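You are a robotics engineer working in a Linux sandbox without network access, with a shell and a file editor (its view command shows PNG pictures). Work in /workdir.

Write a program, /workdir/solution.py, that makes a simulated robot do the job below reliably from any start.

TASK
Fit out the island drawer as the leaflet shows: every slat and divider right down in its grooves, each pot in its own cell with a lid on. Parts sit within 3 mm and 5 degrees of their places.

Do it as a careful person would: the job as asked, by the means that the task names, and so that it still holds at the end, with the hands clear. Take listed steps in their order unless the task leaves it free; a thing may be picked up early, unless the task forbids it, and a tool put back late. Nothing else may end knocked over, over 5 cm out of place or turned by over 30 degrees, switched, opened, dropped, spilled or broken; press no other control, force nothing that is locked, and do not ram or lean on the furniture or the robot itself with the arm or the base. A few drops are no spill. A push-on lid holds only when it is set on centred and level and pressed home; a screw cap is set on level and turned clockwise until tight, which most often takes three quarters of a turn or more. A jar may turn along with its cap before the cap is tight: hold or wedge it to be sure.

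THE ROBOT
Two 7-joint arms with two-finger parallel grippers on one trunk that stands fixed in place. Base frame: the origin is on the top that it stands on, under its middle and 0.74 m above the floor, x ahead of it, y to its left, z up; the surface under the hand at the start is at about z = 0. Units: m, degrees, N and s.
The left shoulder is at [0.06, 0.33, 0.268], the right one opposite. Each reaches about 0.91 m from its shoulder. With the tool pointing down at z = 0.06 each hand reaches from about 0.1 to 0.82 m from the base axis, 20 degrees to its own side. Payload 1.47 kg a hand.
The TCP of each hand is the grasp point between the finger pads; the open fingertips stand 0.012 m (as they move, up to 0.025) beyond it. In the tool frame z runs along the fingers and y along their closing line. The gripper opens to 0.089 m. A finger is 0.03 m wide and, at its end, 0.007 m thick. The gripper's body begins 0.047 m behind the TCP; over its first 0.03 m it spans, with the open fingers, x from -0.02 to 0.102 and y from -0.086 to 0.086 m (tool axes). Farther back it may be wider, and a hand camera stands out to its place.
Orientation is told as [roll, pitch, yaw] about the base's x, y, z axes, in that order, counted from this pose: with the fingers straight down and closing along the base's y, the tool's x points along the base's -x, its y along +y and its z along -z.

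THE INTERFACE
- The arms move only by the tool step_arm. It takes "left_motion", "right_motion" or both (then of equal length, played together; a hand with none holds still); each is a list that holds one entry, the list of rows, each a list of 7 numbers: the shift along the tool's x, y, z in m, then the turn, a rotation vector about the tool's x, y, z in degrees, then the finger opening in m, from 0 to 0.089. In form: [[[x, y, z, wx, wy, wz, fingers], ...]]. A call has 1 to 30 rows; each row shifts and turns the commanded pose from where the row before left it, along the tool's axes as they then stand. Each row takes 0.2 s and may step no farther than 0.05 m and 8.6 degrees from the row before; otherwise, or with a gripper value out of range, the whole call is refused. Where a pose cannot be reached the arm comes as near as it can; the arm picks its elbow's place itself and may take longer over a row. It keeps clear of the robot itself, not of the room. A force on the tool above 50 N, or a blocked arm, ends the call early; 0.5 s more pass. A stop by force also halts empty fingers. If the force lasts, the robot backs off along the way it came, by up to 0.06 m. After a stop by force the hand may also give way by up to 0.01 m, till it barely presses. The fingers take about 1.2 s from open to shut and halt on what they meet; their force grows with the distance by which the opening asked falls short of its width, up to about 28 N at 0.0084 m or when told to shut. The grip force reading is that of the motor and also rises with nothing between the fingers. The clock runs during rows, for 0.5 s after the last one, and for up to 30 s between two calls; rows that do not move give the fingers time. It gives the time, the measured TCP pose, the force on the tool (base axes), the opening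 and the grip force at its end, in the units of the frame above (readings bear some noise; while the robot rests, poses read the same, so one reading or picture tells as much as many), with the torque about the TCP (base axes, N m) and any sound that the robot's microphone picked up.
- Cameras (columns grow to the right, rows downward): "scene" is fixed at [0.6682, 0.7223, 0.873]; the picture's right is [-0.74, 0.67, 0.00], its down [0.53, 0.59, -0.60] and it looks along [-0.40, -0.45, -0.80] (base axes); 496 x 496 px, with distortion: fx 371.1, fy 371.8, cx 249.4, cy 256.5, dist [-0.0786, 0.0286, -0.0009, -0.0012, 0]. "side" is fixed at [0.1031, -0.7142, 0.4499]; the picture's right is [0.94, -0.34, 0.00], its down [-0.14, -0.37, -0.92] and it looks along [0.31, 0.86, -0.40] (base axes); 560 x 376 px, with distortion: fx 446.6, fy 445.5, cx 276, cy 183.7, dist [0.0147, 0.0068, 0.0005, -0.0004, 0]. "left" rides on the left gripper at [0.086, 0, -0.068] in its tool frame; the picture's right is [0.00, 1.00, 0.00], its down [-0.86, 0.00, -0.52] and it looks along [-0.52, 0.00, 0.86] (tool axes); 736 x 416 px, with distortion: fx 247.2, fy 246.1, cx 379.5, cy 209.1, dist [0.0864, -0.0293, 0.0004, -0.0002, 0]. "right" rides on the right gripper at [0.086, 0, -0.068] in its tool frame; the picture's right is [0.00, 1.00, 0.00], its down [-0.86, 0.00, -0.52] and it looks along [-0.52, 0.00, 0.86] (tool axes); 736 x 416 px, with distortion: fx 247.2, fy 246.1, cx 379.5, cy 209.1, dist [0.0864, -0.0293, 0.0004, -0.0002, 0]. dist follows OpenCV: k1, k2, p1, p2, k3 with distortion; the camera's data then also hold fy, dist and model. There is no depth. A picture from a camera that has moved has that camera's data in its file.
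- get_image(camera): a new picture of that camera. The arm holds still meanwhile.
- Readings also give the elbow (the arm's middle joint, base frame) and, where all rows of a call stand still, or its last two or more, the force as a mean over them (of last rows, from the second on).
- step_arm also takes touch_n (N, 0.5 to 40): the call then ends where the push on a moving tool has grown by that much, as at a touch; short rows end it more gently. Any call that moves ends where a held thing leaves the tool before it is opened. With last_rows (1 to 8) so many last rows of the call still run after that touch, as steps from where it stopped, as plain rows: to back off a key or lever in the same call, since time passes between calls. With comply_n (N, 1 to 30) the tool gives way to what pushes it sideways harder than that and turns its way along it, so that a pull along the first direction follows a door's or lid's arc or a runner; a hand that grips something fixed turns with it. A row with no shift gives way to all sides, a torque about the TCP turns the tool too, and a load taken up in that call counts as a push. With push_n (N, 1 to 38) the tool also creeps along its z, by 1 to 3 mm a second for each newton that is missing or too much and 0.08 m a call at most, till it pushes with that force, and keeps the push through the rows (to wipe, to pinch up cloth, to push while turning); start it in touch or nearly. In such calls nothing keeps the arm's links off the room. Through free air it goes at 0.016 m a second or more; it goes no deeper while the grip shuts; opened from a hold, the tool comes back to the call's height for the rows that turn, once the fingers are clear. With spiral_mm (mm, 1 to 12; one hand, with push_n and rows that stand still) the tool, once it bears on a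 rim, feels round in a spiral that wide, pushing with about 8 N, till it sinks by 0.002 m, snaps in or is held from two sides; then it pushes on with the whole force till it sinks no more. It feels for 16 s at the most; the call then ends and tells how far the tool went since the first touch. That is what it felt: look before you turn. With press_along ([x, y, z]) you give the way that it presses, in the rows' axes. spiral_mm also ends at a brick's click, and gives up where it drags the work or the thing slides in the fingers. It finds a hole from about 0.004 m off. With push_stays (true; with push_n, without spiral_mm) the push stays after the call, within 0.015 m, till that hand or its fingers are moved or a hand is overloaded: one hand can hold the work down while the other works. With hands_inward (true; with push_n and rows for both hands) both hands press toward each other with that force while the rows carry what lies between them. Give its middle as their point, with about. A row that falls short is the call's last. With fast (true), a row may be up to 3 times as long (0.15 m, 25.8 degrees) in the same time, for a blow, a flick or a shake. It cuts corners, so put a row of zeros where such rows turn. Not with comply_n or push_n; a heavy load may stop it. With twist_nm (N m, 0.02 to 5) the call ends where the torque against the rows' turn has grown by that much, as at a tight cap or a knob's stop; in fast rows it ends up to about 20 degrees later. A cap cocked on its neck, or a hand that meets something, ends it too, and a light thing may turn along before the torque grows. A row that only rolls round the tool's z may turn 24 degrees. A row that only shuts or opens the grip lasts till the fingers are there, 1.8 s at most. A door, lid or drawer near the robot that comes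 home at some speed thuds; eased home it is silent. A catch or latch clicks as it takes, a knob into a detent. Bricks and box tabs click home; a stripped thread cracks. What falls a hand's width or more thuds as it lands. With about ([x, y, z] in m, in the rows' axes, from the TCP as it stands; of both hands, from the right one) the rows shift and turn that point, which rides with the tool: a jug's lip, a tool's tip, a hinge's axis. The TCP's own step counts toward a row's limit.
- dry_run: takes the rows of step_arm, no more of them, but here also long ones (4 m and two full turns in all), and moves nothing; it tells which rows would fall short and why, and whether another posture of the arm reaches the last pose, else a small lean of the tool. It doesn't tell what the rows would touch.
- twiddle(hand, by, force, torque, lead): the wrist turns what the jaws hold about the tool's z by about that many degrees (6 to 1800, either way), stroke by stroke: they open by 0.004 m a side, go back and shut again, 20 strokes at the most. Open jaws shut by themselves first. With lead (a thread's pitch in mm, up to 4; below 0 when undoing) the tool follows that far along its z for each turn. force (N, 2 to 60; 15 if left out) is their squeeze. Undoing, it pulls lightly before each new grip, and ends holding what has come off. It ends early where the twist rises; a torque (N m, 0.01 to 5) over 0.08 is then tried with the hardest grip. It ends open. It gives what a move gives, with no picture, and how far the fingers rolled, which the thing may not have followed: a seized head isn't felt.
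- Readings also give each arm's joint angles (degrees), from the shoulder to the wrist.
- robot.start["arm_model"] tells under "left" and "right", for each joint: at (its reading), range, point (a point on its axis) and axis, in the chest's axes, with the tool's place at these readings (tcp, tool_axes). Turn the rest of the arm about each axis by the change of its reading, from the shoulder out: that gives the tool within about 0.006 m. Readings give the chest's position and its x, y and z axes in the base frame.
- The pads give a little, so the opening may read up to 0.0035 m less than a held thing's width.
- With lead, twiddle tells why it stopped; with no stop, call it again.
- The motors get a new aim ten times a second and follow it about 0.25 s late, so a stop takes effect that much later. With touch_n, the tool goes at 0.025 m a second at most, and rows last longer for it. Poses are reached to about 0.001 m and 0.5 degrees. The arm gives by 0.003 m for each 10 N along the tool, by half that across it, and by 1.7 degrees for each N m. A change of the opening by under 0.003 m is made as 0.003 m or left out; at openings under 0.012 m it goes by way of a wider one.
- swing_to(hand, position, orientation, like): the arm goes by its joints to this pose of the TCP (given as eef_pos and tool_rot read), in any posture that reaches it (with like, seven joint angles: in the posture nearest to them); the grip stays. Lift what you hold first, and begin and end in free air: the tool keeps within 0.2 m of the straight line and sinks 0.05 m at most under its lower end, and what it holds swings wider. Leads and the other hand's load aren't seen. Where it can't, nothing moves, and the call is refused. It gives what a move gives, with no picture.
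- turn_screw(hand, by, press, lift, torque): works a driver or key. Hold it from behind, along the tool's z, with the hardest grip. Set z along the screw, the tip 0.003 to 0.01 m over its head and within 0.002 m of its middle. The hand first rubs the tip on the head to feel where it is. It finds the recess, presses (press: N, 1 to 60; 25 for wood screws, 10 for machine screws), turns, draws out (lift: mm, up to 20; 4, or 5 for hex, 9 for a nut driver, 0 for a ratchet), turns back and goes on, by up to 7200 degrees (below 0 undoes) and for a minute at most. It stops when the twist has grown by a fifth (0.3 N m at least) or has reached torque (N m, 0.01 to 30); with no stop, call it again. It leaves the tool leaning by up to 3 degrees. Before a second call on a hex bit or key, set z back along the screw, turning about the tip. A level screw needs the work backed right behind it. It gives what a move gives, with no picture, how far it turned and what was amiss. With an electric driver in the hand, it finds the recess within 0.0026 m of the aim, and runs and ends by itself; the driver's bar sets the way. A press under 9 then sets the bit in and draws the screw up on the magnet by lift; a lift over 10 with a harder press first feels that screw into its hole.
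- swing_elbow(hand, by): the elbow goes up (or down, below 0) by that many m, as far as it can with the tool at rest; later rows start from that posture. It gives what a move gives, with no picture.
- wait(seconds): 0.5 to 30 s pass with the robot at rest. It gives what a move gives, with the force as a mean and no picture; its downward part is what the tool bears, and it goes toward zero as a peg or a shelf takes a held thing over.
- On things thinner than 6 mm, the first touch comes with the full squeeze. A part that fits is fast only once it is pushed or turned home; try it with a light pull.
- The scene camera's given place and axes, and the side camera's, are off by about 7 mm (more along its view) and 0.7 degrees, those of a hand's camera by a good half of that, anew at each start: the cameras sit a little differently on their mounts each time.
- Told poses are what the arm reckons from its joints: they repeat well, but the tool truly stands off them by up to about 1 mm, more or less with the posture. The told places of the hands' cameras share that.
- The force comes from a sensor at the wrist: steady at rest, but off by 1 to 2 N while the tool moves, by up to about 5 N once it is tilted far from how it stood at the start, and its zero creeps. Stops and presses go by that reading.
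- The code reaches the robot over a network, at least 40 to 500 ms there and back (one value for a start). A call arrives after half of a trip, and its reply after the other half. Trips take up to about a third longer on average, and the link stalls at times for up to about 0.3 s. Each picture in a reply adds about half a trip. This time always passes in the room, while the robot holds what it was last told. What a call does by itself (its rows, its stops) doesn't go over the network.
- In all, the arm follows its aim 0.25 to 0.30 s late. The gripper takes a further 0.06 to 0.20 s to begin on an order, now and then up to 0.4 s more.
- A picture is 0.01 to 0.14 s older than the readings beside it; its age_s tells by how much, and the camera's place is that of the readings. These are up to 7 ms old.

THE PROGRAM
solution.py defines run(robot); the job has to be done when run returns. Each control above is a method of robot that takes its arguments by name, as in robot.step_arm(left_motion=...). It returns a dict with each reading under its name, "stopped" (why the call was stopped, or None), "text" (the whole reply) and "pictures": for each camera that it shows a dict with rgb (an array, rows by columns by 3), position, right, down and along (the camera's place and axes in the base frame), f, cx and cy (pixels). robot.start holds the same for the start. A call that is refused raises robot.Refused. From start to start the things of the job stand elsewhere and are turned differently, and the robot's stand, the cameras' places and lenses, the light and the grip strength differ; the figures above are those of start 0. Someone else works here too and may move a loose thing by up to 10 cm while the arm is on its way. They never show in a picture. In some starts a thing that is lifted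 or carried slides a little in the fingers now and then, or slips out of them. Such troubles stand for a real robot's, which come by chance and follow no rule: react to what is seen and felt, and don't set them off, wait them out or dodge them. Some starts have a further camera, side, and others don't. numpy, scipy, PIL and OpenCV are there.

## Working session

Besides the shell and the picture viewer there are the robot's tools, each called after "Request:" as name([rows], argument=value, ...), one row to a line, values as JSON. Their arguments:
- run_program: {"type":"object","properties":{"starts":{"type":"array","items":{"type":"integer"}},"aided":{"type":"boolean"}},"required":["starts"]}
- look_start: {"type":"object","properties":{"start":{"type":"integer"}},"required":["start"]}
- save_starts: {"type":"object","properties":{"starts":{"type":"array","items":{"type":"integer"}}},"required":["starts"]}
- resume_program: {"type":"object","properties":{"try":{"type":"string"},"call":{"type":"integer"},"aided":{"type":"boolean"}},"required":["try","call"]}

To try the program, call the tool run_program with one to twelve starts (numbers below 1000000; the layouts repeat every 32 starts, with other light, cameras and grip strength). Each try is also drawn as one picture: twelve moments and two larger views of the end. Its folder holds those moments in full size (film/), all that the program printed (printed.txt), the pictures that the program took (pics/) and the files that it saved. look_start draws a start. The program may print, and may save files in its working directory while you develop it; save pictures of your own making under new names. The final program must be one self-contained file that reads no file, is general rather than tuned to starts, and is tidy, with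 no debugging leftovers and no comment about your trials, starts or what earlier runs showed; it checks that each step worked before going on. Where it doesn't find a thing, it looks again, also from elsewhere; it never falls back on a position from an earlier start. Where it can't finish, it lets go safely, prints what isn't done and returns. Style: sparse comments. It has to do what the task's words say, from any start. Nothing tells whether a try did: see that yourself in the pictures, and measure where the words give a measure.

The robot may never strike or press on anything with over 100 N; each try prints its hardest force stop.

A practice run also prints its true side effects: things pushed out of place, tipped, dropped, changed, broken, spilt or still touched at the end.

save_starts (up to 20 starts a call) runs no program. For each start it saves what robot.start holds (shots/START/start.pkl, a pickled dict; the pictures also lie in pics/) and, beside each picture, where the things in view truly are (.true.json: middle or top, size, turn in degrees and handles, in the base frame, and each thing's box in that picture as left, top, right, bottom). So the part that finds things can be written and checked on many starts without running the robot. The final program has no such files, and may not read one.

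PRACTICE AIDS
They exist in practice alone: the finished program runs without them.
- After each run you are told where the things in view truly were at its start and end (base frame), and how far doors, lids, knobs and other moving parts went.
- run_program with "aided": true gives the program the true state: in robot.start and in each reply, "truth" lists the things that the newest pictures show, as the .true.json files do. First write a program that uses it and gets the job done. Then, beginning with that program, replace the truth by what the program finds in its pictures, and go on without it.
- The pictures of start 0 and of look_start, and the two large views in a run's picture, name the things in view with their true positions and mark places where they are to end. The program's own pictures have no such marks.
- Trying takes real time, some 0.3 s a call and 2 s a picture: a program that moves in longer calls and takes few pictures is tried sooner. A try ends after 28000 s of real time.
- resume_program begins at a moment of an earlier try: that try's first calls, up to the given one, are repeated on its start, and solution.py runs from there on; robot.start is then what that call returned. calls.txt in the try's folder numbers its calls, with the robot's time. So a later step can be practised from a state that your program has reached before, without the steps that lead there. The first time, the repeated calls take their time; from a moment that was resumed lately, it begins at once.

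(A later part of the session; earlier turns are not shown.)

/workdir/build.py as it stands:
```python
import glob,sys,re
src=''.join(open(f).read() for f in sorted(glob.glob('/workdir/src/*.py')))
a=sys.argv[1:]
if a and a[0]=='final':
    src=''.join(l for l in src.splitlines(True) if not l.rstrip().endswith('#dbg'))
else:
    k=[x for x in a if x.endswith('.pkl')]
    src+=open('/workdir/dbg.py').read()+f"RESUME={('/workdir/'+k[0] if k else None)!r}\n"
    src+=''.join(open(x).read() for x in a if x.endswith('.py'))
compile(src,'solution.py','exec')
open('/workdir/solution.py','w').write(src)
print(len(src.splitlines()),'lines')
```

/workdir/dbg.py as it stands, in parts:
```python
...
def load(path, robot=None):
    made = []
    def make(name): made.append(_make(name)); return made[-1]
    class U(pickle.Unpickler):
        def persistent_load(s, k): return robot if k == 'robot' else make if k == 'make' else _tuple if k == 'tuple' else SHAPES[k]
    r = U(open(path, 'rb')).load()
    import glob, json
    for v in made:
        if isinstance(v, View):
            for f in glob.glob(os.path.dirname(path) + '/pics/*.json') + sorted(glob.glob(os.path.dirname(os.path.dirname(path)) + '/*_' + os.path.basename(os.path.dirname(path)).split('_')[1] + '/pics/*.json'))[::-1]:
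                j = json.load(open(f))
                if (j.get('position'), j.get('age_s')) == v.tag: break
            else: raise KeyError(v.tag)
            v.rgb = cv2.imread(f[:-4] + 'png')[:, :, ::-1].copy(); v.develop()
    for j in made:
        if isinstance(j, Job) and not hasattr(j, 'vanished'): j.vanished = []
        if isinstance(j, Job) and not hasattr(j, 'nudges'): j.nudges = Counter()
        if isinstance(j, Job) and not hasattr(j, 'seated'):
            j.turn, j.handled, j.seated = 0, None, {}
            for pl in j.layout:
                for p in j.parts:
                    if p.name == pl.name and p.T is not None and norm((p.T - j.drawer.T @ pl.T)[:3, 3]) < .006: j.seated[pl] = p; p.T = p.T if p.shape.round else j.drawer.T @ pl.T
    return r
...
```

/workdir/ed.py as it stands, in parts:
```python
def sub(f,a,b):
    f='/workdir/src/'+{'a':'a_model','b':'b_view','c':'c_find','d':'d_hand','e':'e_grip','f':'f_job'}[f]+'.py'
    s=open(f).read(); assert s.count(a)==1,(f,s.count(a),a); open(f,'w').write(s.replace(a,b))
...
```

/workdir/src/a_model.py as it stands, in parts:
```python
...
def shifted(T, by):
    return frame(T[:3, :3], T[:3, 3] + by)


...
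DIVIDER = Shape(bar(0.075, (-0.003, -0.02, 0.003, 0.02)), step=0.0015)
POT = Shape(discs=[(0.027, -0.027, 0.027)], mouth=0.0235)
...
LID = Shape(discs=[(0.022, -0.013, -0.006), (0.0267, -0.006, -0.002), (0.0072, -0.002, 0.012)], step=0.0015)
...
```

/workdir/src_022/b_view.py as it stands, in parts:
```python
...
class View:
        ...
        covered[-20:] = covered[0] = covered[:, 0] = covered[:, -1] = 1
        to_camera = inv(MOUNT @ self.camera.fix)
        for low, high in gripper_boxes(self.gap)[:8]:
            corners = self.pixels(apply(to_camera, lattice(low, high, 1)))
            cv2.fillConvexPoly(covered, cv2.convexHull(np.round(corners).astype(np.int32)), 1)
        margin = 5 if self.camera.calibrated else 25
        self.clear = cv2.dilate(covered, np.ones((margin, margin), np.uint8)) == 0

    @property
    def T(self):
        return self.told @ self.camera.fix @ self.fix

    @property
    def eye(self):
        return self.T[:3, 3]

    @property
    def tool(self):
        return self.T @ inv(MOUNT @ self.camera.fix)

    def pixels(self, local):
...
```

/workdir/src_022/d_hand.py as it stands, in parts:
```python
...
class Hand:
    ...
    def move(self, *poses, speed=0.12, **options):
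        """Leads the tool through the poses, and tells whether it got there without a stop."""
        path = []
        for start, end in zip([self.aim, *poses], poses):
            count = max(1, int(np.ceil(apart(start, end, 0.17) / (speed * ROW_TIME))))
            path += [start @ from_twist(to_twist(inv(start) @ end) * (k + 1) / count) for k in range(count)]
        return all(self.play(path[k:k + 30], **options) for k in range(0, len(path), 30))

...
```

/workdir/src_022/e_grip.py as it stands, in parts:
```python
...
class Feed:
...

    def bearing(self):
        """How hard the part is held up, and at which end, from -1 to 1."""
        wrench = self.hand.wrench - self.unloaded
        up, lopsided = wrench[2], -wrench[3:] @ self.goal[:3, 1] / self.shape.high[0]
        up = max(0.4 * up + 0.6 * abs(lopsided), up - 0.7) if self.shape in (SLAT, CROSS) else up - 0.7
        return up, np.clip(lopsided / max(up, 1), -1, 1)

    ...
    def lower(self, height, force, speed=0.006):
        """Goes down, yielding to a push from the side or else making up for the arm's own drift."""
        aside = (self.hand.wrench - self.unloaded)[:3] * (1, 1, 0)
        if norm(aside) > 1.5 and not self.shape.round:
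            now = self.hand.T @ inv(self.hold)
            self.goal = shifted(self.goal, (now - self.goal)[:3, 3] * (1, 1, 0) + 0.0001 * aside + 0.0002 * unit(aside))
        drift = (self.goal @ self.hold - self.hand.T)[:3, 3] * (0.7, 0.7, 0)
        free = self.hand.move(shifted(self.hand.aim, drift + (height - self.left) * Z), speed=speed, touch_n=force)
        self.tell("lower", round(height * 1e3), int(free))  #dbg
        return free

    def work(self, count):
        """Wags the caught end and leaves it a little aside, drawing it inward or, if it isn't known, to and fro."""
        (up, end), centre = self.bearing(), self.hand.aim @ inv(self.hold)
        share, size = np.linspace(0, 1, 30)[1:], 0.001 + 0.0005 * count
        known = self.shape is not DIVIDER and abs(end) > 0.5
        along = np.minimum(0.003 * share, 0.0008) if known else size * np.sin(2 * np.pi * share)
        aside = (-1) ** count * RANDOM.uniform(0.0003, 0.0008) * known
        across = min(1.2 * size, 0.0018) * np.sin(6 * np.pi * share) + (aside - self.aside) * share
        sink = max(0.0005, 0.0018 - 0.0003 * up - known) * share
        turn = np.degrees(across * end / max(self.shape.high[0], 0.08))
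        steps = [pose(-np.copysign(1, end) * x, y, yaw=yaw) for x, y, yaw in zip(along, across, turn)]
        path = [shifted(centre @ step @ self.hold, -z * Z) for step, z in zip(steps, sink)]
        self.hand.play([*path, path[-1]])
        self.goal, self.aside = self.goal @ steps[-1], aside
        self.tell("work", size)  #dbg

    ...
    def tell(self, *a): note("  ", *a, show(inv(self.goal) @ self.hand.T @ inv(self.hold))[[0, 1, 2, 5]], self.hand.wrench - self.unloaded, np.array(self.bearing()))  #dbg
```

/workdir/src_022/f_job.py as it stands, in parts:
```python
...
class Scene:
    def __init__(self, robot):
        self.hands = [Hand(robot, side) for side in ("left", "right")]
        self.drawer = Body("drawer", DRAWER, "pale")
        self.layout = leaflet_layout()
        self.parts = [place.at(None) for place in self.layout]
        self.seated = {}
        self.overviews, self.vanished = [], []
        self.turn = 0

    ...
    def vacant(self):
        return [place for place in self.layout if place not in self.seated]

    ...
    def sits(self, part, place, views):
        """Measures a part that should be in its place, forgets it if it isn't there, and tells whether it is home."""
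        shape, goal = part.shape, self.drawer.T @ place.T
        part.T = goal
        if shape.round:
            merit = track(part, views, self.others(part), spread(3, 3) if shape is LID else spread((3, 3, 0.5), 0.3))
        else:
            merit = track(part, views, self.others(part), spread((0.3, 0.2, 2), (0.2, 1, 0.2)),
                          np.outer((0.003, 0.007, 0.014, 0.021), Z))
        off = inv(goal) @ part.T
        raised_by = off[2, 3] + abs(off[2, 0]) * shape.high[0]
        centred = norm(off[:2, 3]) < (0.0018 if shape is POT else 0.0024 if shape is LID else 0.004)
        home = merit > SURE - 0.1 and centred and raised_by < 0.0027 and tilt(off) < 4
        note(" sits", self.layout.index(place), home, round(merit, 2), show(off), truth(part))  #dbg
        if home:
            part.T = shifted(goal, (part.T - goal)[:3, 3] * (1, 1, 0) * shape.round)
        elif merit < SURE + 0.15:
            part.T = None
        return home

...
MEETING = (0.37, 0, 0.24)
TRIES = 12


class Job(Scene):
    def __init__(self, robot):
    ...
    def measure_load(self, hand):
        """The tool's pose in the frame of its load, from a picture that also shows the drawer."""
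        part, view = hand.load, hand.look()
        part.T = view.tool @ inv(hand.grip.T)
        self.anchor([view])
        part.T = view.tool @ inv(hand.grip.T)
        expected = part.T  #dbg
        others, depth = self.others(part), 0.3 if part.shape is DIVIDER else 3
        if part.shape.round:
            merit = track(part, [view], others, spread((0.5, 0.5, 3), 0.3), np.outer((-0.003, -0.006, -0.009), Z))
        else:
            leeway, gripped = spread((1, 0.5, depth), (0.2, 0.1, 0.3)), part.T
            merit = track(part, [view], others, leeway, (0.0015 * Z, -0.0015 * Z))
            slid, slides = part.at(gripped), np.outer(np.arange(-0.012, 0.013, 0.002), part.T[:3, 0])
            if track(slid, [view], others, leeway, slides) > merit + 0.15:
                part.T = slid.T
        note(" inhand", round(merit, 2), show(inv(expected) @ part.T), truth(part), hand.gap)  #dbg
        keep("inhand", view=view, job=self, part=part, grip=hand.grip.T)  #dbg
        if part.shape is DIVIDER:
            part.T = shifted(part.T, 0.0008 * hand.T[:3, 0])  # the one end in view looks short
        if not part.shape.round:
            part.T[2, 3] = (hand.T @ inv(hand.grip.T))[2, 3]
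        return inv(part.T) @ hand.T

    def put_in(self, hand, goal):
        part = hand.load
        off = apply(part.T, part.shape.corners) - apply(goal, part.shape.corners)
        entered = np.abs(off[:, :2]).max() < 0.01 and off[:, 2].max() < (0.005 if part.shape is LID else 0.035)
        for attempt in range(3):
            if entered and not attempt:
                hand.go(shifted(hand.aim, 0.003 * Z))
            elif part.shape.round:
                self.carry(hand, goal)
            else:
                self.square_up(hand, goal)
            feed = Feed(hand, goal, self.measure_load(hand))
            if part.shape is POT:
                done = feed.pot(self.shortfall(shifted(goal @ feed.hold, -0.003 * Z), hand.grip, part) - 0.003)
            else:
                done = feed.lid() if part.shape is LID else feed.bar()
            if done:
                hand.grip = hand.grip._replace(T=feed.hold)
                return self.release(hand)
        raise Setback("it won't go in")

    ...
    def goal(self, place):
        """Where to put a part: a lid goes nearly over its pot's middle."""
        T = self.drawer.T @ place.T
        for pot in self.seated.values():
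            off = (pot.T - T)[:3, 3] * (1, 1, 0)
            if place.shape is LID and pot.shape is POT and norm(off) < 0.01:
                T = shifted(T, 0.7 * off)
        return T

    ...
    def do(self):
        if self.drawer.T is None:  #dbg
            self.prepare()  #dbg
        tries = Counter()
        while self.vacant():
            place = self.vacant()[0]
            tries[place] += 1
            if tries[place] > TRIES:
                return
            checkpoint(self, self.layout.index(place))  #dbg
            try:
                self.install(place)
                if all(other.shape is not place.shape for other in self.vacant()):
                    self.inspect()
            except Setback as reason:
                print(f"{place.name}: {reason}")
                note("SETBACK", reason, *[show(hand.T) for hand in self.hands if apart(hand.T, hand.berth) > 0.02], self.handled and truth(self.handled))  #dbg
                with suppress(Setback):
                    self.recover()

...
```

```bash
cd /workdir && ls runs/023_start105 | grep -v "^k" ; for s in 100 102 105 107; do echo == $s; grep -E "sits (9|1[0-6]) |drawer" runs/023_start$s/log.txt | cut -c1-70 | awk '{printf "%s | ", $0} NR%3==0{print ""}'; echo; done
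```

```text
calls.txt
film
film.png
log.txt
pics
printed.txt
raw.txt
solution.py
== 100
120  drawer [-0.07 0.1 0 0 0 -0.01] | 238  drawer [0.08 0.04 0 0 0 -0.01] | 429  drawer [0.1 0.06 0 0 0 0] | 
457  sits 9 True 0.97 [0.39 -0.07 -0.21 0.01 0.02 -0]  | 485  sits 10 True 0.98 [0.5 0.83 -0.08 0.06 0 -0]  | 513  sits 11 True 0.95 [0.82 1.06 0.18 -0.13 -0.09 0]  | 
541  sits 12 True 0.83 [0.09 0.18 0.23 -0.05 -0 0]  | 553  drawer [0.18 0.05 0 0 0 0] | 553  sits 9 True 0.86 [0.35 0.02 -0.53 -0.05 0.05 -0]  | 
553  sits 10 True 0.98 [0.4 0.86 -0.53 0 0.02 0]  | 553  sits 11 True 0.97 [0.56 1.26 -0.54 0 0.08 -0]  | 553  sits 12 True 0.95 [0.26 0.62 -0.56 0.04 -0.06 -0]  | 
580  sits 13 True 0.95 [-0.48 -0.61 0.22 0.27 -0.31 -0]  | 607  sits 14 True 0.85 [-0.48 0.27 0.84 0.13 -0.55 -0]  | 635  sits 15 True 0.92 [0.53 0.17 0.64 -0.13 -0.87 0]  | 
662  sits 16 True 0.89 [-0.26 0.06 0.81 -0.56 -0.58 0]  | 675  drawer [-0.21 -0.1 0 0 0 0.01] | 675  sits 13 True 0.86 [-0.36 -0.62 0.1 0.64 -0.22 -0]  | 
675  sits 14 True 0.89 [-0.43 0.25 0 0.37 -0.9 -0]  | 675  sits 15 True 0.87 [1.35 1.16 0.04 0.24 -1.24 -0]  | 675  sits 16 True 0.87 [0.41 1.47 0.31 0.04 -0.68 -0]  | 

== 102
120  drawer [-0.08 -0.02 0 0 0 0.01] | 238  drawer [0 -0.08 0 0 0 -0] | 460  drawer [-0.36 -0.02 0 0 0 0.14] | 
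509  sits 9 True 0.92 [0.86 0.75 0.08 -0.03 -0.13 -0]  | 537  sits 10 True 0.97 [0.32 -0.9 0.22 0.05 -0.08 -0]  | 566  sits 11 True 0.98 [0.65 0.65 0.33 -0.12 -0.18 0]  | 
595  sits 12 True 0.81 [1.28 -0.41 0.65 -0.11 -0.14 0]  | 607  drawer [0.09 0.19 0 0 0 0.01] | 607  sits 9 True 0.88 [0.6 0.27 -0.22 -0.02 0.03 -0]  | 
607  sits 10 True 0.98 [0.28 -1.25 0.02 -0.04 -0.19 0]  | 607  sits 11 True 0.96 [0.58 0.54 0.01 -0.02 -0.11 0]  | 607  sits 12 True 0.94 [1.42 -0.38 0.26 -0 -0.21 0]  | 
634  sits 13 True 0.88 [0.1 -0.47 0.57 -0.98 -0.67 0]  | 662  sits 14 True 0.84 [-0.11 -1.24 0.84 1.02 -1.18 -0.01]  | 689  sits 15 True 0.92 [1.13 0.66 1 0.21 -1.18 -0]  | 
717  sits 16 True 0.86 [0.47 -0.18 0.15 0.31 -0.17 -0]  | 730  drawer [-0.13 -0.25 0 0 0 -0.03] | 730  sits 13 True 0.82 [-0.12 -0.96 0.75 0.52 -0.67 -0]  | 
730  sits 14 True 0.87 [-0.24 -1.15 0.76 0.05 -0.87 -0]  | 730  sits 15 True 0.78 [0.91 0.71 0.9 0.27 -1.31 -0]  | 730  sits 16 True 0.86 [1.24 -0.52 1.23 -0.02 -0.74 -0]  | 

== 105
120  drawer [0.14 0.11 0 0 0 -0.02] | 243  drawer [-0 -0.48 0 0 0 -0.03] | 431  drawer [0.06 0.01 0 0 0 -0.01] | 
459  sits 9 True 0.95 [1.6 0.13 -0.24 0.01 0.08 -0]  | 488  sits 10 True 0.98 [-1.44 -0.39 -0.36 0.1 0.06 0]  | 516  sits 11 True 0.96 [-0.11 -0.77 -0.04 -0.13 -0.04 0]  | 
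544  sits 12 True 0.9 [-0.2 -0.37 -0.02 0.1 0.04 0]  | 556  drawer [-0.03 0.08 0 0 0 -0.01] | 556  sits 9 True 0.91 [1.66 -0.11 -0.63 -0.06 0.07 -0]  | 
556  sits 10 True 0.98 [-1.26 -0.62 -0.44 -0.06 -0.06 0]  | 556  sits 11 True 0.96 [-0.08 -0.82 -0.54 0.02 0.08 0]  | 556  sits 12 True 0.96 [-0.22 -0.66 -0.32 0.03 0.01 0]  | 
583  sits 13 True 0.91 [1.99 0.32 -0.09 0.47 -0.96 -0]  | 610  sits 14 True 0.9 [0.19 -0.26 -0.01 0.77 -0.63 -0]  | 638  sits 15 True 0.94 [-0.86 -1.03 0.34 -0.11 -0.59 0]  | 
665  sits 16 True 0.86 [-0.19 -2.05 1.12 0.17 -0.49 -0]  | 678  drawer [0.07 -0.04 0 0 0 0.01] | 678  sits 13 True 0.89 [2.21 0.08 0 0.38 -0.38 0]  | 
678  sits 14 True 0.84 [0.26 -0.51 0.12 0.28 -0.93 -0]  | 678  sits 15 True 0.85 [-1.13 -1.25 0.24 0.23 -0.85 -0]  | 678  sits 16 False 0.86 [-0.62 -2.38 0.34 -0.24 -0.43 0]  | 
684  sits 16 True 0.87 [-0.26 -2.38 0.27 -0.03 -0.8 0]  | 
== 107
119  drawer [0.04 0.04 0 0 0 0] | 246  drawer [-0.35 -0.4 0 0 0 0.03] | 443  drawer [-0.1 0.45 0 0 0 -0.06] | 
471  sits 9 True 0.9 [0.59 -0.93 0.72 0.05 0.05 -0]  | 499  sits 10 True 0.97 [-1.32 -1.05 0.56 0.08 0.12 0]  | 527  sits 11 True 0.97 [0.47 -0.01 -0.11 0.09 -0.06 -0]  | 
555  sits 12 True 0.84 [0.3 -0.08 0.29 0.01 -0.03 0]  | 567  drawer [0.03 0.15 0 0 0 0.01] | 567  sits 9 True 0.89 [0.37 -1.38 0.17 -0.11 0.03 -0]  | 
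567  sits 10 False 0.96 [-1.38 -1.32 0.21 -0.01 -0.08 -0]  | 573  sits 10 True 0.97 [-1.15 -1.22 0.11 0.07 -0.08 -0]  | 573  sits 11 True 0.96 [0.4 0.01 -0.03 0 0.07 0]  | 
573  sits 12 True 0.93 [-0.09 0 0.06 -0.01 0.04 0]  | 600  sits 13 True 0.88 [0.09 -0.53 0.81 1.05 -0.38 -0]  | 628  sits 14 True 0.83 [-0.85 -2.1 0.37 -0.37 -0.31 0]  | 
656  sits 15 True 0.93 [0.46 -0.51 0.05 0.47 -1.11 -0]  | 683  sits 16 True 0.89 [0.56 0.04 0.47 -0.09 -0.73 0]  | 696  drawer [-0.06 -0.03 0 0 0 -0] | 
696  sits 13 True 0.82 [-0.04 -0.33 0.35 0.46 -0.5 -0]  | 696  sits 14 True 0.84 [-1 -2.03 0.29 0.25 -0.92 -0]  | 696  sits 15 True 0.85 [1.05 -0.53 0.3 0.42 -1.49 -0]  | 
696  sits 16 True 0.81 [1.09 0.56 0.33 -0.29 -0.48 -0]  | 
```

```bash
cd /workdir && grep -l "true\[" runs/*/log.txt | cut -d/ -f2 | cut -d_ -f1 | uniq -c | tr '\n' ' '; echo; awk '$1>=429 && $1<=460' runs/023_start105/log.txt | cut -c1-150 | tail -12; awk '$1>=638 && $1<=666' runs/023_start105/log.txt | cut -c1-150; python3 -c "
import json,glob
f=glob.glob('shots/0/**/*.true.json',recursive=True)[0]
j=json.load(open(f)); print(str(j)[:600])"; sed -n 1,200p src/a_model.py | grep -n "POT\|LID\|KNOB\|RIM\|FLOOR" | head -20
```

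```text
      8 011       4 013       1 014      12 015       8 016       1 017       1 018       8 019       6 020       1 021       1 022 
431 -- checkpoint 9 clock 781.8 real 802 cpu 48
431 == 9 blue pot left [404.7 -122.9 26.6 -0.21 -0.45 -7.85] [0 0 36.4 0 0 165.0] 0.007 0
434  hover 0.84 [-0.52 0.61 0.06 0 0 0] 
437  hover 0.78 [-0.48 0.84 0.01 0 0.01 0] 
441  grip 0.054 [-0.23 0.11 -0.22]
445  inhand 0.66 [-0.83 -0.24 0.44 0.06 0.33 0]  0.054
447    lower 14 1 [0.16 0.41 14.4 0.01] [-0.4 -0.1 0.3 0.01 -0.06 0] [-0.4 1]
448    lower 10 1 [0.22 -0.6 10.4 0.01] [-0.2 0.1 0 -0.02 -0.02 0.01] [-0.7 0.74]
449    lower 5 1 [0.46 0.41 4.89 0.01] [-0.1 0.3 0.1 -0.06 -0.01 0] [-0.6 0.38]
459  sits 9 True 0.95 [1.6 0.13 -0.24 0.01 0.08 -0] 
459 -- checkpoint 10 clock 831.7 real 844 cpu 50
459 == 10 white pot left [303.0 -10.5 26.7 0.48 0.42 -1.81] [0 0 36.4 0 0 -75.0] 0.007 90
638  sits 15 True 0.94 [-0.86 -1.03 0.34 -0.11 -0.59 0] 
638 -- checkpoint 16 clock 1139 real 1136 cpu 68
638 == 16 lid right [579.9 -161.5 13.2 -0.03 -0.34 -6.35] [0 0 25.8 0 0 -75.0] 0.007 0
641  hover 0.95 [-0.03 0.57 -0.09 -0 -0 0] 
644  hover 0.8 [0.06 0.65 -0.2 0 -0 0] 
648  grip 0.0156 [0.14 -0.25 -0.46]
652  inhand 0.76 [0.55 1.09 0.23 -0.12 0.01 -0]  0.0156
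654    lower 10 1 [-0.28 -0.51 9.96 -0.06] [-0.1 -0.1 -0.2 0 0 -0.01] [-0.9 0]
656    lower -6 0 [0.42 -0.81 0.76 -0.06] [0.1 0 0.4 -0.01 0.04 -0.01] [-0.3 -1]
665  sits 16 True 0.86 [-0.19 -2.05 1.12 0.17 -0.49 -0] 
{'time_s': 0.0, 'things': [{'name': 'cross slat', 'centre': [0.332, 0.577, 0.025], 'size': [0.323, 0.012, 0.042], 'yaw': 0.0, 'tilt': 0, 'foot_top_z': [0.004, 0.046], 'box': [146, 134, 254, 159]}, {'name': 'grooved slat', 'centre': [0.33, 0.485, 0.025], 'size': [0.277, 0.012, 0.042], 'yaw': 0.0, 'tilt': 0, 'foot_top_z': [0.004, 0.046], 'box': [158, 144, 255, 158]}, {'name': 'grooved slat', 'centre': [0.33, 0.531, 0.025], 'size': [0.277, 0.012, 0.042], 'yaw': -180.0, 'tilt': 0, 'foot_top_z': [0.004, 0.046], 'box': [155, 139, 251, 158]}, {'name': 'grooved slat', 'centre': [0.33, 0.623, 0.025], '
180:WALL, RIM, FLOOR = 0.013, 0.0558, 0.01
181:SLAT_TOP = FLOOR + 0.042
200:        left = (inside + GROOVE_DEPTH, 0, inside + WALL, RIM)
```

```bash
cd /workdir && cat src/d_hand.py | sed -n 60,176p; sed -n 176,258p src/a_model.py | grep -v "^$" | tail -52
```

```text
    return np.hypot(norm(twist[:3]), lever * norm(twist[3:]))


def viewpoint(target, yaw, distance, slant):
    """The tool's pose for seeing the target, clear of the fingers, from so many degrees off the vertical."""
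    T = pose(pitch=20 - slant, yaw=yaw) @ DOWN
    return shifted(T, target - apply(T @ MOUNT, distance * unit(Z - 0.2 * Y)))


def lookout(tool):
    """Where the hand first looks at what it is going to grip."""
    return tool @ pose(z=-0.12) if tool[2, 3] > CRUISE else shifted(tool @ pose(z=-0.05), 0.08 * Z)


class Hand:
    def __init__(self, robot, side):
        self.robot, self.side, self.camera, self.chain = robot, side, Camera(), Chain(robot.start, side)
        self.read(robot.start)
        self.aim, self.opening = self.T, OPEN
        self.load = self.grip = None
        outward = np.sign(self.chain.shoulder[1])
        self.berth = shifted(pose(0.12, 0.24 * outward, yaw=60 * outward - 180) @ DOWN, self.chain.shoulder)

    def read(self, reply):
        self.T = pose(*reply[f"{self.side}_eef_pos"], *reply[f"{self.side}_tool_rot"]) @ DOWN
        self.wrench = np.r_[reply[f"{self.side}_ft_force"], reply[f"{self.side}_ft_torque"]]
        self.gap, self.wrist = reply[f"{self.side}_finger_gap"], reply[f"{self.side}_joint angles"][6]
        return not reply.get("stopped")

    def order(self, control, **arguments):
        try:
            return self.read(control(**arguments))
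        except self.robot.Refused:
            return False

    def stretch(self, point):
        return norm(point[:2] - self.chain.shoulder[:2])

    def reaches(self, *poses):
        """Tells whether the tool can go straight from one of the poses to the other."""
        for T in poses:
            spine = apply(T, [(0, 0, 0), (0, 0, -0.25)])[:, :2]
            if min(norm(spine, axis=1)) < 0.17 or min(norm(spine - self.chain.shoulder[:2] * (1, -1), axis=1)) < 0.22:
                return False
        postures = list(itertools.takewhile(lambda joints: joints is not None, map(self.chain.solve, poses)))
        return len(postures) == len(poses) and np.ptp(postures, axis=0).max() < 120

    def play(self, path, **options):
        rows = [to_twist(inv(a) @ b) for a, b in zip([self.aim, *path], path)]
        rows = [np.r_[row[:3], np.degrees(row[3:]), self.opening].tolist() for row in rows]
        unhindered = self.order(self.robot.step_arm, **{f"{self.side}_motion": [rows]}, **options)
        arrived = unhindered and apart(self.T, path[-1]) < 0.006
        self.aim = path[-1] if arrived else self.T
        if self.load and not arrived:
            self.rest(1)
        if self.load and self.gap < self.grip.width - 0.0045:
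            self.load.T, self.load = self.T @ inv(self.grip.T), None
            raise Setback("it slipped out of the fingers")
        return arrived or unhindered and not options and apart(self.T, path[-1]) < 0.015

    def move(self, *poses, speed=0.12, **options):
        """Leads the tool through the poses, and tells whether it got there without a stop."""
        path = []
        for start, end in zip([self.aim, *poses], poses):
            count = max(1, int(np.ceil(apart(start, end, 0.17) / (speed * ROW_TIME))))
            path += [start @ from_twist(to_twist(inv(start) @ end) * (k + 1) / count) for k in range(count)]
        return all(self.play(path[k:k + 30], **options) for k in range(0, len(path), 30))

    def go(self, *poses, **options):
        if not self.move(*poses, **options):
            raise Setback("the arm was stopped on its way")

    def rest(self, seconds=0.5):
        self.order(self.robot.wait, seconds=seconds)

    def set_fingers(self, opening):
        self.opening = float(np.clip(opening, 0, OPEN))
        self.play([self.aim] * 3)

    def route(self, start, end, step):
        """The poses that the joints pass on their direct way, kept level and clear of the trunk."""
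        ends = self.chain.solve(start, -2), self.chain.solve(end, 0)
        if ends[0] is None or ends[1] is None:
            return [end]
        ends[0][6] += 360 * round((self.wrist - ends[0][6]) / 360)
        count = int(np.ceil((np.abs(ends[1] - ends[0]) * (1, 1, 1, 1, 1, 1, 0.5)).max() / step))
        poses = []
        for share in np.arange(1, count) / max(count, 1):
            T = self.chain.forward(np.radians(ends[0] + share * (ends[1] - ends[0])))[0]
            T[2, 3] = start[2, 3] + share * (end - start)[2, 3]
            x, y, _ = apply(T, -0.25 * Z)
            poses.append(shifted(T, max(0, np.sqrt(max(0, 0.19**2 - y**2)) - abs(x)) * X))
        return [*poses, end]

    def swing(self, T):
        joints = self.chain.solve(T, 0)
        angles = Rotation.from_matrix((T @ DOWN)[:3, :3]).as_euler("xyz", degrees=True)
        arrived = joints is not None and self.order(self.robot.swing_to, hand=self.side, position=T[:3, 3].tolist(),
                                                    orientation=angles.tolist(), like=joints.tolist())
        self.aim = T if arrived else self.T
        return arrived

    def travel(self, T):
        """Takes the hand to a pose by its joints, over everything on the bench."""
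        if self.T[2, 3] < CRUISE - 0.045 and not self.move(raised(self.aim)):
            self.order(self.robot.swing_elbow, hand=self.side, by=0.15)
            if not self.move(raised(self.aim)) and self.T[2, 3] < CRUISE - 0.045 and not self.swing(raised(self.aim)):
                raise Setback("the hand can't be lifted")
        above = T if T[2, 3] > CRUISE - 0.04 else raised(T)
        if not self.swing(above) and not [self.swing(via) for via in self.route(self.aim, above, 35)][-1]:
            raise Setback("the arm found no way there")
        if above is not T:
            self.go(T)

    def look(self):
        self.rest()
        return View(self.robot.get_image(camera=self.side)["pictures"][self.side], self.camera, self.gap)
    for middle, width, left in cuts:
        pieces += [(x, middle - width / 2, section), (middle - width / 2, middle + width / 2, left)]
        x = middle + width / 2
    return np.array([[(a, *s[:2]), (b, *s[2:])] for a, b, s in [*pieces, (x, length / 2, section)]])
def drawer_boxes():
    def wall(length, inside, grooves):
        left = (inside + GROOVE_DEPTH, 0, inside + WALL, RIM)
        return bar(length, (inside, 0, inside + WALL, RIM), [(*groove, left) for groove in grooves])
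    side = wall(2 * INSIDE[0], INSIDE[1], [*((x, NARROW_GROOVE) for x in DIVIDER_XS), (CROSS_X, WIDE_GROOVE)])
    end = wall(2 * (INSIDE[1] + WALL), INSIDE[0], [(k * PITCH, WIDE_GROOVE) for k in (-1, 0, 1)])[:, :, [1, 0, 2]]
    bottom = [[(-INSIDE[0], -INSIDE[1], 0), (*INSIDE, FLOOR)]]
    return np.sort(np.concatenate([side, side * (1, -1, 1), end, end * (-1, 1, 1), bottom]), axis=1)
SLAT_SECTION = (-0.006, -0.021, 0.006, 0.021)
DRAWER = Shape(drawer_boxes(), step=0.004)
DRAWER.filling = DRAWER.filling[DRAWER.filling[:, 2] > RIM - 0.01]
CROSS = Shape(bar(0.323, SLAT_SECTION, [(k * PITCH, 0.0155, (-0.006, -0.021, 0.006, 0)) for k in (-1, 0, 1)]))
SLAT = Shape(bar(0.277, SLAT_SECTION, [*((x, NARROW_GROOVE, (-0.0025, -0.021, 0.0025, 0.021)) for x in DIVIDER_XS),
                                       (CROSS_X, WIDE_GROOVE, (-0.006, 0, 0.006, 0.021))]))
DIVIDER = Shape(bar(0.075, (-0.003, -0.02, 0.003, 0.02)), step=0.0015)
POT = Shape(discs=[(0.027, -0.027, 0.027)], mouth=0.0235)
POT.filling = POT.filling[norm(POT.filling[:, :2], axis=1) > 0.021]
LID = Shape(discs=[(0.022, -0.013, -0.006), (0.0267, -0.006, -0.002), (0.0072, -0.002, 0.012)], step=0.0015)
KNOB = Shape(discs=LID.discs[2:], step=0.0015)
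# The leaflet's plan: columns count from the left and grooves from the front.
DIVIDER_PLAN = ((0, 0), (0, 2), (2, 1), (3, 0), (3, 2))
POT_PLAN = ("blue", "white", "red", "yellow")
def leaflet_layout():
    """The places of all parts in the drawer's frame, in the order in which they go in."""
    columns = (1.5 - np.arange(4)) * PITCH
    cross = Body("cross slat", CROSS, "oak", pose(CROSS_X, 0, FLOOR + 0.021, yaw=90))
    slats = [Body("grooved slat", SLAT, "oak", pose(0, k * PITCH, FLOOR + 0.021)) for k in (-1, 0, 1)]
    dividers = [Body("divider", DIVIDER, "walnut", pose(DIVIDER_XS[groove], columns[column], FLOOR + 0.02, yaw=90))
                for column, groove in DIVIDER_PLAN]
    pots = [Body(f"{colour} pot", POT, colour, pose(CELL_X, y, FLOOR + 0.027)) for y, colour in zip(columns, POT_PLAN)]
    lids = [Body("lid", LID, "oak", shifted(pot.T, 0.033 * Z)) for pot in pots]
    return [cross, *slats, *dividers, *pots, *lids]
# ---------------------------------------------------------------- the gripper, in the tool's frame
DOWN = frame(np.diag([-1.0, 1.0, -1.0]))
MOUNT = pose(0.0865, 0, -0.0672, pitch=-31.15) @ pose(yaw=90)
OPEN = 0.089
def fingertip(gap):
    """How far the fingertips stand beyond the TCP at this opening."""
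    return np.interp(gap, (0, 0.012, 0.03, 0.054, 0.07, OPEN), (0.025, 0.0254, 0.025, 0.0224, 0.019, 0.0126))
def gripper_boxes(gap):
    y, tip = gap / 2, fingertip(gap)
    finger = np.array([[(-0.015, y, tip - 0.055), (0.015, y + 0.007, tip)],
                       [(-0.015, y, tip - 0.055), (0.015, y + 0.014, tip - 0.0073)],
                       [(-0.017, y - 0.002, tip - 0.06), (0.017, y + 0.019, tip - 0.04)],
                       [(-0.02, y / 2, -0.05), (0.02, y + 0.036, tip - 0.052)]])
    housing = [[(-0.04, -0.08, -0.15), (0.04, 0.08, -0.047)], [(0.04, -0.025, -0.11), (0.112, 0.025, -0.047)],
               [(-0.05, -0.05, -0.3), (0.05, 0.05, -0.15)]]
    return np.sort(np.concatenate([finger, finger * (1, -1, 1), housing]), axis=1)
```

```bash
cd /workdir && cat > rnd.py <<'E'
import sys,glob,re,numpy as np
np.set_printoptions(suppress=True,precision=2,linewidth=170)
def vec(l,i=0): return np.array([float(x) for x in re.findall(r'\[(.*?)\]',l)[i].split()])
def R(a): a=np.radians(a); return np.array([[np.cos(a),-np.sin(a)],[np.sin(a),np.cos(a)]])
D={'pot':[],'lid':[]}
for r in sys.argv[1:]:
  for d in sorted(glob.glob(f'runs/{r}_*')):
    cur=None;pots={}
    for l in open(d+'/log.txt'):
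        w=l.split()
        if len(w)<2: continue
        if w[1]=='==':
            cur=int(w[2]); gy=vec(l,1)[5]; goal=float(w[-1]); low=None; ih=None; side='left' in l
        elif w[1]=='inhand': ih=vec(l)
        elif w[1] in('lower','centre'): low=vec(l)
        elif w[1]=='sits':
            k=int(w[2]); v=vec(l)
            if 9<=k<13: pots[k]=v[:2]
            if k==cur and k>=9 and low is not None and float(w[4])>.6:
                aim=0.7*pots[k-4] if k>12 else np.zeros(2)
                reach=R(goal)@low[:2]; res=v[:2]-aim-reach; t=R(-goal-gy)
                D['pot' if k<13 else 'lid'].append([*v[:2],*reach,*res,*(t@res),*(R(-gy)@ih[:2]),ih[2],low[2],side,k,*(pots[k-4] if k>12 else (0,0))])
                cur=None
for k,v in D.items():
    v=np.array(v); print(k,len(v)); print('  cols  fin(2) reach(2) res(2) res_tool(2) inhand_tool(3) left'); print('  mean',v.mean(0)[:12]); print('  std ',v.std(0)[:12])
    for j in (6,7):
        A=np.c_[np.ones(len(v)),v[:,8:12]]; c=np.linalg.lstsq(A,v[:,j],rcond=None)[0]; print('  res_tool',j-6,c,(v[:,j]-A@c).std().round(2))
    for j in (0,1):
        A=np.c_[np.ones(len(v)),v[:,2+j],v[:,14+j]]; c=np.linalg.lstsq(A,v[:,j],rcond=None)[0]; print('  fin~reach,pot',j,c,(v[:,j]-A@c).std().round(2))
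    for s in (0,1): print('  side',s,(v[:,12]==s).sum(),v[v[:,12]==s].mean(0)[4:12],v[v[:,12]==s].std(0)[4:12])
    print('  left',np.histogram(v[:,11],[-3,1,2,3,4,5,6,9])[0], 'norm>1.2',(np.hypot(v[:,0],v[:,1])>1.2).mean().round(2))
E
python3 rnd.py 016 019 020 023
```

```text
pot 81
  cols  fin(2) reach(2) res(2) res_tool(2) inhand_tool(3) left
  mean [ 0.35 -0.02  0.13 -0.08  0.21  0.06 -0.47 -0.06  0.48 -0.03 -0.27  2.97]
  std  [0.65 0.64 0.38 0.39 0.61 0.52 0.58 0.35 0.44 0.35 0.98 2.34]
  res_tool 0 [-0.66  0.42 -0.29  0.02 -0.  ] 0.55
  res_tool 1 [-0.03 -0.16 -0.02 -0.04  0.01] 0.34
  fin~reach,pot 0 [0.25 0.7  0.  ] 0.6
  fin~reach,pot 1 [0.05 0.97 0.  ] 0.52
  side 0 0 [nan nan nan nan nan nan nan nan] [nan nan nan nan nan nan nan nan]
  side 1 81 [ 0.21  0.06 -0.47 -0.06  0.48 -0.03 -0.27  2.97] [0.61 0.52 0.58 0.35 0.44 0.35 0.98 2.34]
  left [20 14  1  9 17 16  4] norm>1.2 0.22
lid 76
  cols  fin(2) reach(2) res(2) res_tool(2) inhand_tool(3) left
  mean [ 0.15 -0.09  0.17 -0.02 -0.17 -0.04  0.62 -0.03 -0.53 -0.06  0.65  0.88]
  std  [0.63 0.81 0.36 0.38 0.51 0.56 0.34 0.32 0.44 0.46 1.02 0.94]
  res_tool 0 [ 0.39 -0.12 -0.13 -0.05  0.22] 0.3
  res_tool 1 [ 0.15  0.24 -0.24 -0.07 -0.03] 0.28
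  fin~reach,pot 0 [-0.08  0.64  0.56] 0.49
  fin~reach,pot 1 [-0.04  0.65  0.81] 0.54
  side 0 16 [-0.08 -0.24  0.55 -0.08 -0.63 -0.21  0.67  0.91] [0.52 0.49 0.33 0.38 0.44 0.66 0.61 0.52]
  side 1 60 [-0.2   0.01  0.64 -0.02 -0.5  -0.02  0.64  0.87] [0.51 0.56 0.34 0.31 0.43 0.38 1.1  1.03]
  left [40 35  0  0  0  0  0] norm>1.2 0.25/workdir/rnd.py:30: RuntimeWarning: Mean of empty slice.
  for s in (0,1): print('  side',s,(v[:,12]==s).sum(),v[v[:,12]==s].mean(0)[4:12],v[v[:,12]==s].std(0)[4:12])
numpy/_core/_methods.py:136: RuntimeWarning: invalid value encountered in divide
  ret = um.true_divide(
numpy/_core/_methods.py:222: RuntimeWarning: Degrees of freedom <= 0 for slice
  ret = _var(a, axis=axis, dtype=dtype, out=out, ddof=ddof,
numpy/_core/_methods.py:180: RuntimeWarning: invalid value encountered in divide
  arrmean = um.true_divide(arrmean, div, out=arrmean,
numpy/_core/_methods.py:211: RuntimeWarning: invalid value encountered in divide
  ret = um.true_divide(
```

```bash
cd /workdir && cat > rnd.py <<'E'
import sys,glob,re,numpy as np
np.set_printoptions(suppress=True,precision=2,linewidth=170)
def vec(l,i=0): return np.array([float(x) for x in re.findall(r'\[(.*?)\]',l)[i].split()])
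def R(a): a=np.radians(a); return np.array([[np.cos(a),-np.sin(a)],[np.sin(a),np.cos(a)]])
D={'pot':[],'lid':[]};E={}
for r in sys.argv[1:]:
  for d in sorted(glob.glob(f'runs/{r}_*')):
    cur=None;pots={};pend={}
    for l in open(d+'/log.txt'):
        w=l.split()
        if len(w)<2: continue
        if w[1]=='==':
            cur=int(w[2]); gy=vec(l,1)[5]; goal=float(w[-1]); low=None; ih=None; pend.pop(cur,None)
        elif w[1]=='inhand': ih=vec(l)
        elif w[1] in('lower','centre'): low=vec(l)
        elif w[1]=='sits':
            k=int(w[2]); v=vec(l); kind='pot' if k<13 else 'lid'
            if k<9 or float(w[4])<.6: continue
            if k<13: pots[k]=v[:2]
            if 'true[' in l and w[3]=='True' and abs(vec(l,1)[:2]).max()<5: E.setdefault((kind,'confirm' if k==cur else 'inspect'),[]).append([*vec(l,1)[:2],*v[:2]])
            if k==cur and low is not None:
                pend[k]=(0.7*pots[k-4] if k>12 else np.zeros(2),R(goal)@low[:2],R(-goal-gy),R(-gy)@ih[:2],ih[2],low[2],v[:2]); cur=None
            elif k in pend:
                aim,reach,t,iht,iz,left,c=pend.pop(k); res=v[:2]-aim-reach
                D[kind].append([*v[:2],*reach,*res,*(t@res),*iht,iz,left,*(t@(c-v[:2])),*(c-v[:2])])
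for k,v in D.items():
    v=np.array(v); print(k,len(v)); print('  cols  fin(2) reach(2) res(2) res_tool(2) inhand_tool(3) left conf-insp_tool(2) conf-insp(2)'); print('  mean',v.mean(0)); print('  std ',v.std(0))
    for j in (6,7):
        A=np.c_[np.ones(len(v)),v[:,8:12]]; c=np.linalg.lstsq(A,v[:,j],rcond=None)[0]; print('  res_tool',j-6,c,(v[:,j]-A@c).std().round(2))
    print('  norms',np.percentile(np.hypot(v[:,0],v[:,1]),[50,75,90,100]))
for k,v in E.items():
    v=np.array(v); print(k,len(v),'true-meas mean',v.mean(0)[:2],'std',v.std(0)[:2],'slope',[np.polyfit(v[:,2+j],v[:,j],1)[0].round(2) for j in (0,1)])
E
python3 rnd.py 016 019 020 023
```

```text
pot 81
  cols  fin(2) reach(2) res(2) res_tool(2) inhand_tool(3) left conf-insp_tool(2) conf-insp(2)
  mean [ 0.21 -0.06  0.13 -0.08  0.08  0.02 -0.43 -0.07  0.48 -0.03 -0.27  2.97 -0.05  0.01  0.14  0.04]
  std  [0.66 0.77 0.38 0.39 0.61 0.68 0.64 0.49 0.44 0.35 0.98 2.34 0.26 0.32 0.21 0.32]
  res_tool 0 [-0.5   0.2  -0.39  0.08 -0.  ] 0.62
  res_tool 1 [-0.1  -0.13 -0.23 -0.07  0.02] 0.47
  norms [0.82 1.28 1.53 2.06]
lid 76
  cols  fin(2) reach(2) res(2) res_tool(2) inhand_tool(3) left conf-insp_tool(2) conf-insp(2)
  mean [ 0.01 -0.16  0.17 -0.02 -0.32 -0.12  0.71  0.04 -0.53 -0.06  0.65  0.88 -0.09 -0.07  0.15  0.07]
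  std  [0.73 1.   0.36 0.38 0.61 0.73 0.49 0.52 0.44 0.46 1.02 0.94 0.39 0.38 0.34 0.41]
  res_tool 0 [ 0.31 -0.53  0.01 -0.13  0.24] 0.42
  res_tool 1 [ 0.2   0.28 -0.67 -0.07 -0.  ] 0.42
  norms [1.02 1.38 2.02 2.74]
('pot', 'confirm') 46 true-meas mean [0.   0.04] std [0.48 0.57] slope [np.float64(0.04), np.float64(-0.26)]
('pot', 'inspect') 125 true-meas mean [0.17 0.13] std [0.63 0.68] slope [np.float64(-0.15), np.float64(-0.53)]
('lid', 'confirm') 33 true-meas mean [0.29 0.03] std [0.5  0.68] slope [np.float64(-0.02), np.float64(-0.28)]
('lid', 'inspect') 63 true-meas mean [0.41 0.15] std [0.53 0.68] slope [np.float64(-0.14), np.float64(-0.26)]
```

```bash
cd /workdir && cat > tmp/p1.py <<'E'
from ed import *
sub('f','''        self.seated = {}
        self.overviews''','''        self.seated, self.tries = {}, Counter()
        self.overviews''')
sub('f','''        centred = norm(off[:2, 3]) < (0.0018 if shape is POT else 0.0024 if shape is LID else 0.004)
''','''        slack = 0.0005 * (place in self.seated or self.tries[place] > 2)
        centred = norm(off[:2, 3]) < {POT: 0.0014 + slack, LID: 0.0018 + slack}.get(shape, 0.004)
''')
sub('f','''        tries = Counter()
        while self.vacant():
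            place = self.vacant()[0]
            tries[place] += 1
            if tries[place] > TRIES:''','''        while self.vacant():
            place = self.vacant()[0]
            self.tries[place] += 1
            if self.tries[place] > TRIES:''')
sub('f','''        if part.shape is DIVIDER:
            part.T = shifted(part.T, 0.0008 * hand.T[:3, 0])  # the one end in view looks short
''','''        part.T = shifted(part.T, ONE_SIDED.get(part.shape, 0) * hand.T[:3, 0])
''')
sub('f','''TRIES = 12
''','''TRIES = 12
# The camera sees only one side of a held part, which shifts the fit along the tool's x.
ONE_SIDED = {DIVIDER: 0.0008, POT: 0.00045, LID: -0.00065}
''')
sub('f','''                T = shifted(T, 0.7 * off)''','''                T = shifted(T, 0.5 * off)''')
sub('f','''a lid goes nearly over its pot's middle''','''a lid goes halfway to its pot's middle''')
sub('f','''            if done:
                hand.grip''','''            if done:
                if part.shape.round:
                    feed.centre()
                hand.grip''')
sub('e','''    def bearing(self):''','''    @property
    def drift(self):
        return (self.goal @ self.hold - self.hand.T)[:3, 3] * (1, 1, 0)

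    def bearing(self):''')
sub('e','''        drift = (self.goal @ self.hold - self.hand.T)[:3, 3] * (0.7, 0.7, 0)
        free = self.hand.move(shifted(self.hand.aim, drift + (height - self.left) * Z), speed=speed, touch_n=force)
''','''        step = 0.7 * self.drift + (height - self.left) * Z
        free = self.hand.move(shifted(self.hand.aim, step), speed=speed, touch_n=force)
''')
sub('e','''    def work(self, count):''','''    def centre(self):
        for _ in range(4):
            if 0.0003 < norm(self.drift) < 0.002:
                self.hand.move(shifted(self.hand.aim, 0.7 * self.drift + 0.0002 * Z))
                self.tell("centre")  #dbg

    def work(self, count):''')
E
PYTHONPATH=. python3 tmp/p1.py && sed -i "s/        if isinstance(j, Job) and not hasattr(j, 'nudges'): j.nudges = Counter()/&\n        if isinstance(j, Job) and not hasattr(j, 'tries'): j.tries = Counter()/" dbg.py && python3 build.py && grep -n "class Shape" -A6 src/a_model.py && ls runs/023_start105 | grep cp9
```

```text
1761 lines
76:class Shape:
77-    """A union of boxes (low, high) or of coaxial discs (radius, foot, top), with samples of its edges."""
78-
79-    def __init__(self, boxes=(), discs=(), mouth=None, step=0.002):
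80-        self.boxes = np.array(boxes, float).reshape(-1, 2, 3)
81-        self.discs = np.array(discs, float).reshape(-1, 3)
82-        self.round = len(self.discs) > 0
k0431_cp9.pkl
```

```bash
cd /workdir && python3 build.py runs/023_start105/k0431_cp9.pkl
```

```text
1761 lines
```

Request:
resume_program(try="023_start105", call=431)

```text
start 105: the program ran to its end; ended at 1230 s after 273 calls; force stops 0; side effects: none; picture: runs/024_start105/film.png
truly, at the start (base frame, m): cross slat middle [0.328, 0.577, 0.025], turned 1.0 degrees; grooved slat middle [0.26, 0.485, 0.024], turned -179.0 degrees; grooved slat middle [0.33, 0.531, 0.025], turned -180.0 degrees; grooved slat middle [0.33, 0.623, 0.025], turned 0.0 degrees; walnut divider middle [0.21, 0.015, 0.024], turned 0.0 degrees; walnut divider middle [0.21, -0.027, 0.024], turned 0.0 degrees; walnut divider middle [0.21, -0.069, 0.024], turned 0.0 degrees; walnut divider middle [0.21, -0.111, 0.024], turned 0.0 degrees; walnut divider middle [0.21, -0.153, 0.024], turned 0.0 degrees; blue spice pot middle [0.405, -0.122, 0.027], turned -72.0 degrees; oak pot lid middle [0.327, -0.228, 0.013], turned -160.0 degrees; white spice pot middle [0.304, -0.01, 0.027], turned -90.0 degrees; oak pot lid middle [0.425, -0.209, 0.013], turned 88.0 degrees; red spice pot middle [0.384, 0.023, 0.027], turned -97.0 degrees; oak pot lid middle [0.523, 0.038, 0.013], turned -72.0 degrees; yellow spice pot middle [0.319, -0.114, 0.027], turned -118.0 degrees
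truly, at the end (base frame, m): cross slat middle [0.383, 0.249, 0.031], turned 90.0 degrees; grooved slat middle [0.321, 0.249, 0.031], turned 0.0 degrees; grooved slat middle [0.321, 0.332, 0.031], turned 0.0 degrees; grooved slat middle [0.32, 0.168, 0.031], turned 0.0 degrees; walnut divider middle [0.232, 0.373, 0.03], turned 90.0 degrees; walnut divider middle [0.232, 0.126, 0.03], turned 90.0 degrees; walnut divider middle [0.33, 0.126, 0.03], turned 90.0 degrees; walnut divider middle [0.331, 0.372, 0.03], turned 90.0 degrees; walnut divider middle [0.282, 0.208, 0.03], turned 90.0 degrees; blue spice pot middle [0.422, 0.373, 0.037], turned -72.0 degrees; oak pot lid middle [0.422, 0.289, 0.07], turned -159.0 degrees; white spice pot middle [0.422, 0.29, 0.037], turned 0.0 degrees; oak pot lid middle [0.422, 0.207, 0.07], turned 87.0 degrees; red spice pot middle [0.423, 0.208, 0.037], turned -7.0 degrees; oak pot lid middle [0.423, 0.372, 0.07], turned -73.0 degrees; yellow spice pot middle [0.422, 0.126, 0.037], turned -119.0 degrees
The drawer is fitted out.
```

```bash
cd /workdir && d=$(ls -d runs/024_*); grep -E "==|centre|sits|lower (-|[0-6] )|SETB|CRASH" $d/log.txt | grep -v "sits [0-8] " | cut -d']' -f1 | cut -c1-60 | awk '{printf "%s | ", $0} /sits/{print ""}'
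```

```text
431 == 9 blue pot left [404.7 -122.9 26.6 -0.21 -0.45 -7.85 | 449    lower 5 1 [-0.86 -0.1 4.58 -0.19 | 450    centre [0.64 0 5.48 -0.19 | 451    centre [0.44 0 5.38 -0.19 | 452    centre [0.54 0 5.38 -0.19 | 453    centre [-0.98 0.94 6.18 -0.19 | 463  sits 9 True 0.92 [0.37 0.83 0.11 -0.1 0.06 -0 | 
463 == 10 white pot left [303.0 -10.5 26.7 0.48 0.42 -1.81 | 481    lower 6 1 [-0.18 0.46 6.36 0.06 | 482    lower 1 1 [0.03 -0.13 0.76 0.06 | 492  sits 10 True 0.98 [0.04 -0.64 -0.14 0 -0 -0 | 
492 == 11 red pot left [383.3 22.0 26.4 0.73 -0.09 -5.49 | 509    lower 5 1 [-0.03 -0.15 4.83 -0.2 | 510    lower 0 1 [0.05 -0.41 0.33 -0.2 | 511    centre [0.05 -0.41 0.43 -0.2 | 512    centre [-0.35 0.59 1.33 -0.2 | 513    centre [-0.25 0.39 1.13 -0.2 | 514    centre [0.17 -0.65 0.93 -0.2 | 524  sits 11 True 0.95 [0.94 -0.29 -0.2 -0.01 -0.03 0 | 
524 == 12 yellow pot left [318.1 -115.1 26.8 -0.18 0.2 -2.65 | 542    lower 5 1 [0.76 -0.2 5.16 0.06 | 543    centre [-0.34 -0.1 5.16 0.06 | 544    centre [-0.34 -0.1 5.16 0.06 | 545    centre [0.56 -0.2 5.26 0.06 | 546    centre [-0.39 1.14 5.86 0.06 | 556  sits 12 True 0.9 [0.09 -0.13 0.17 0.12 0.04 0 | 
568  sits 9 True 0.9 [0.29 0.7 -0.59 -0.12 0.09 -0 | 
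568  sits 10 True 0.98 [0.06 -0.74 -0.48 0.03 0.03 0 | 
568  sits 11 True 0.97 [0.7 -0.47 -0.28 0.06 0.09 0 | 
568  sits 12 True 0.97 [-0.02 -0.41 -0.14 0.07 0.05 0 | 
568 == 13 lid left [521.9 37.4 12.5 -0.08 -0.02 -1.12 | 586    lower -6 0 [0.24 -0.26 1.32 0.02 | 587    centre [0.24 -0.26 1.32 0.02 | 588    centre [0.24 -0.26 1.32 0.02 | 589    centre [-0.86 -0.17 2.22 0.02 | 590    centre [0.04 -0.27 2.22 0.02 | 599  sits 13 True 0.91 [0.34 -0.05 0.01 0.51 -0.66 -0 | 
599 == 14 lid left [326.5 -229.4 13.4 0.01 -0.2 -0.44 | 617    lower -6 0 [0 0.54 1.14 -0.32 | 618    centre [0 0.54 1.14 -0.32 | 619    centre [0.5 -0.55 1.24 -0.32 | 620    centre [0.1 0.64 1.94 -0.32 | 621    centre [-0.8 -0.66 2.04 -0.32 | 630  sits 14 True 0.92 [-0.79 -0.89 -0.55 0.03 -0.52 -0 | 
630 == 15 lid right [425.0 -209.7 13.3 0.01 -0.02 -6.8 | 649    lower -6 0 [-0.15 -0.6 0.57 0.06 | 650    centre [-0.15 -0.6 0.57 0.06 | 651    centre [-0.05 0.6 0.37 0.06 | 652    centre [-0.15 0.4 0.87 0.06 | 653    centre [0.15 -0.5 1.47 0.06 | 662  sits 15 True 0.94 [0.38 -0.69 0.17 -0.85 0.4 -0 | 
662 == 16 lid right [579.9 -161.5 13.2 -0.03 -0.34 -6.35 | 680    lower -6 0 [-0.23 -0.24 0.28 -0 | 689  sits 16 True 0.89 [-0.42 -0.65 0.68 0.06 -0.81 -0 | 
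702  sits 13 True 0.87 [0.47 -0.42 0.13 0.75 -0.46 -0 | 
702  sits 14 True 0.87 [-0.62 -1.21 -0.08 0.11 -0.76 -0 | 
702  sits 15 True 0.85 [-0.08 -1.18 0.25 -0.03 -0.82 0 | 
702  sits 16 True 0.87 [-0.81 -0.93 0.47 -0.28 -0.53 0 | 
```

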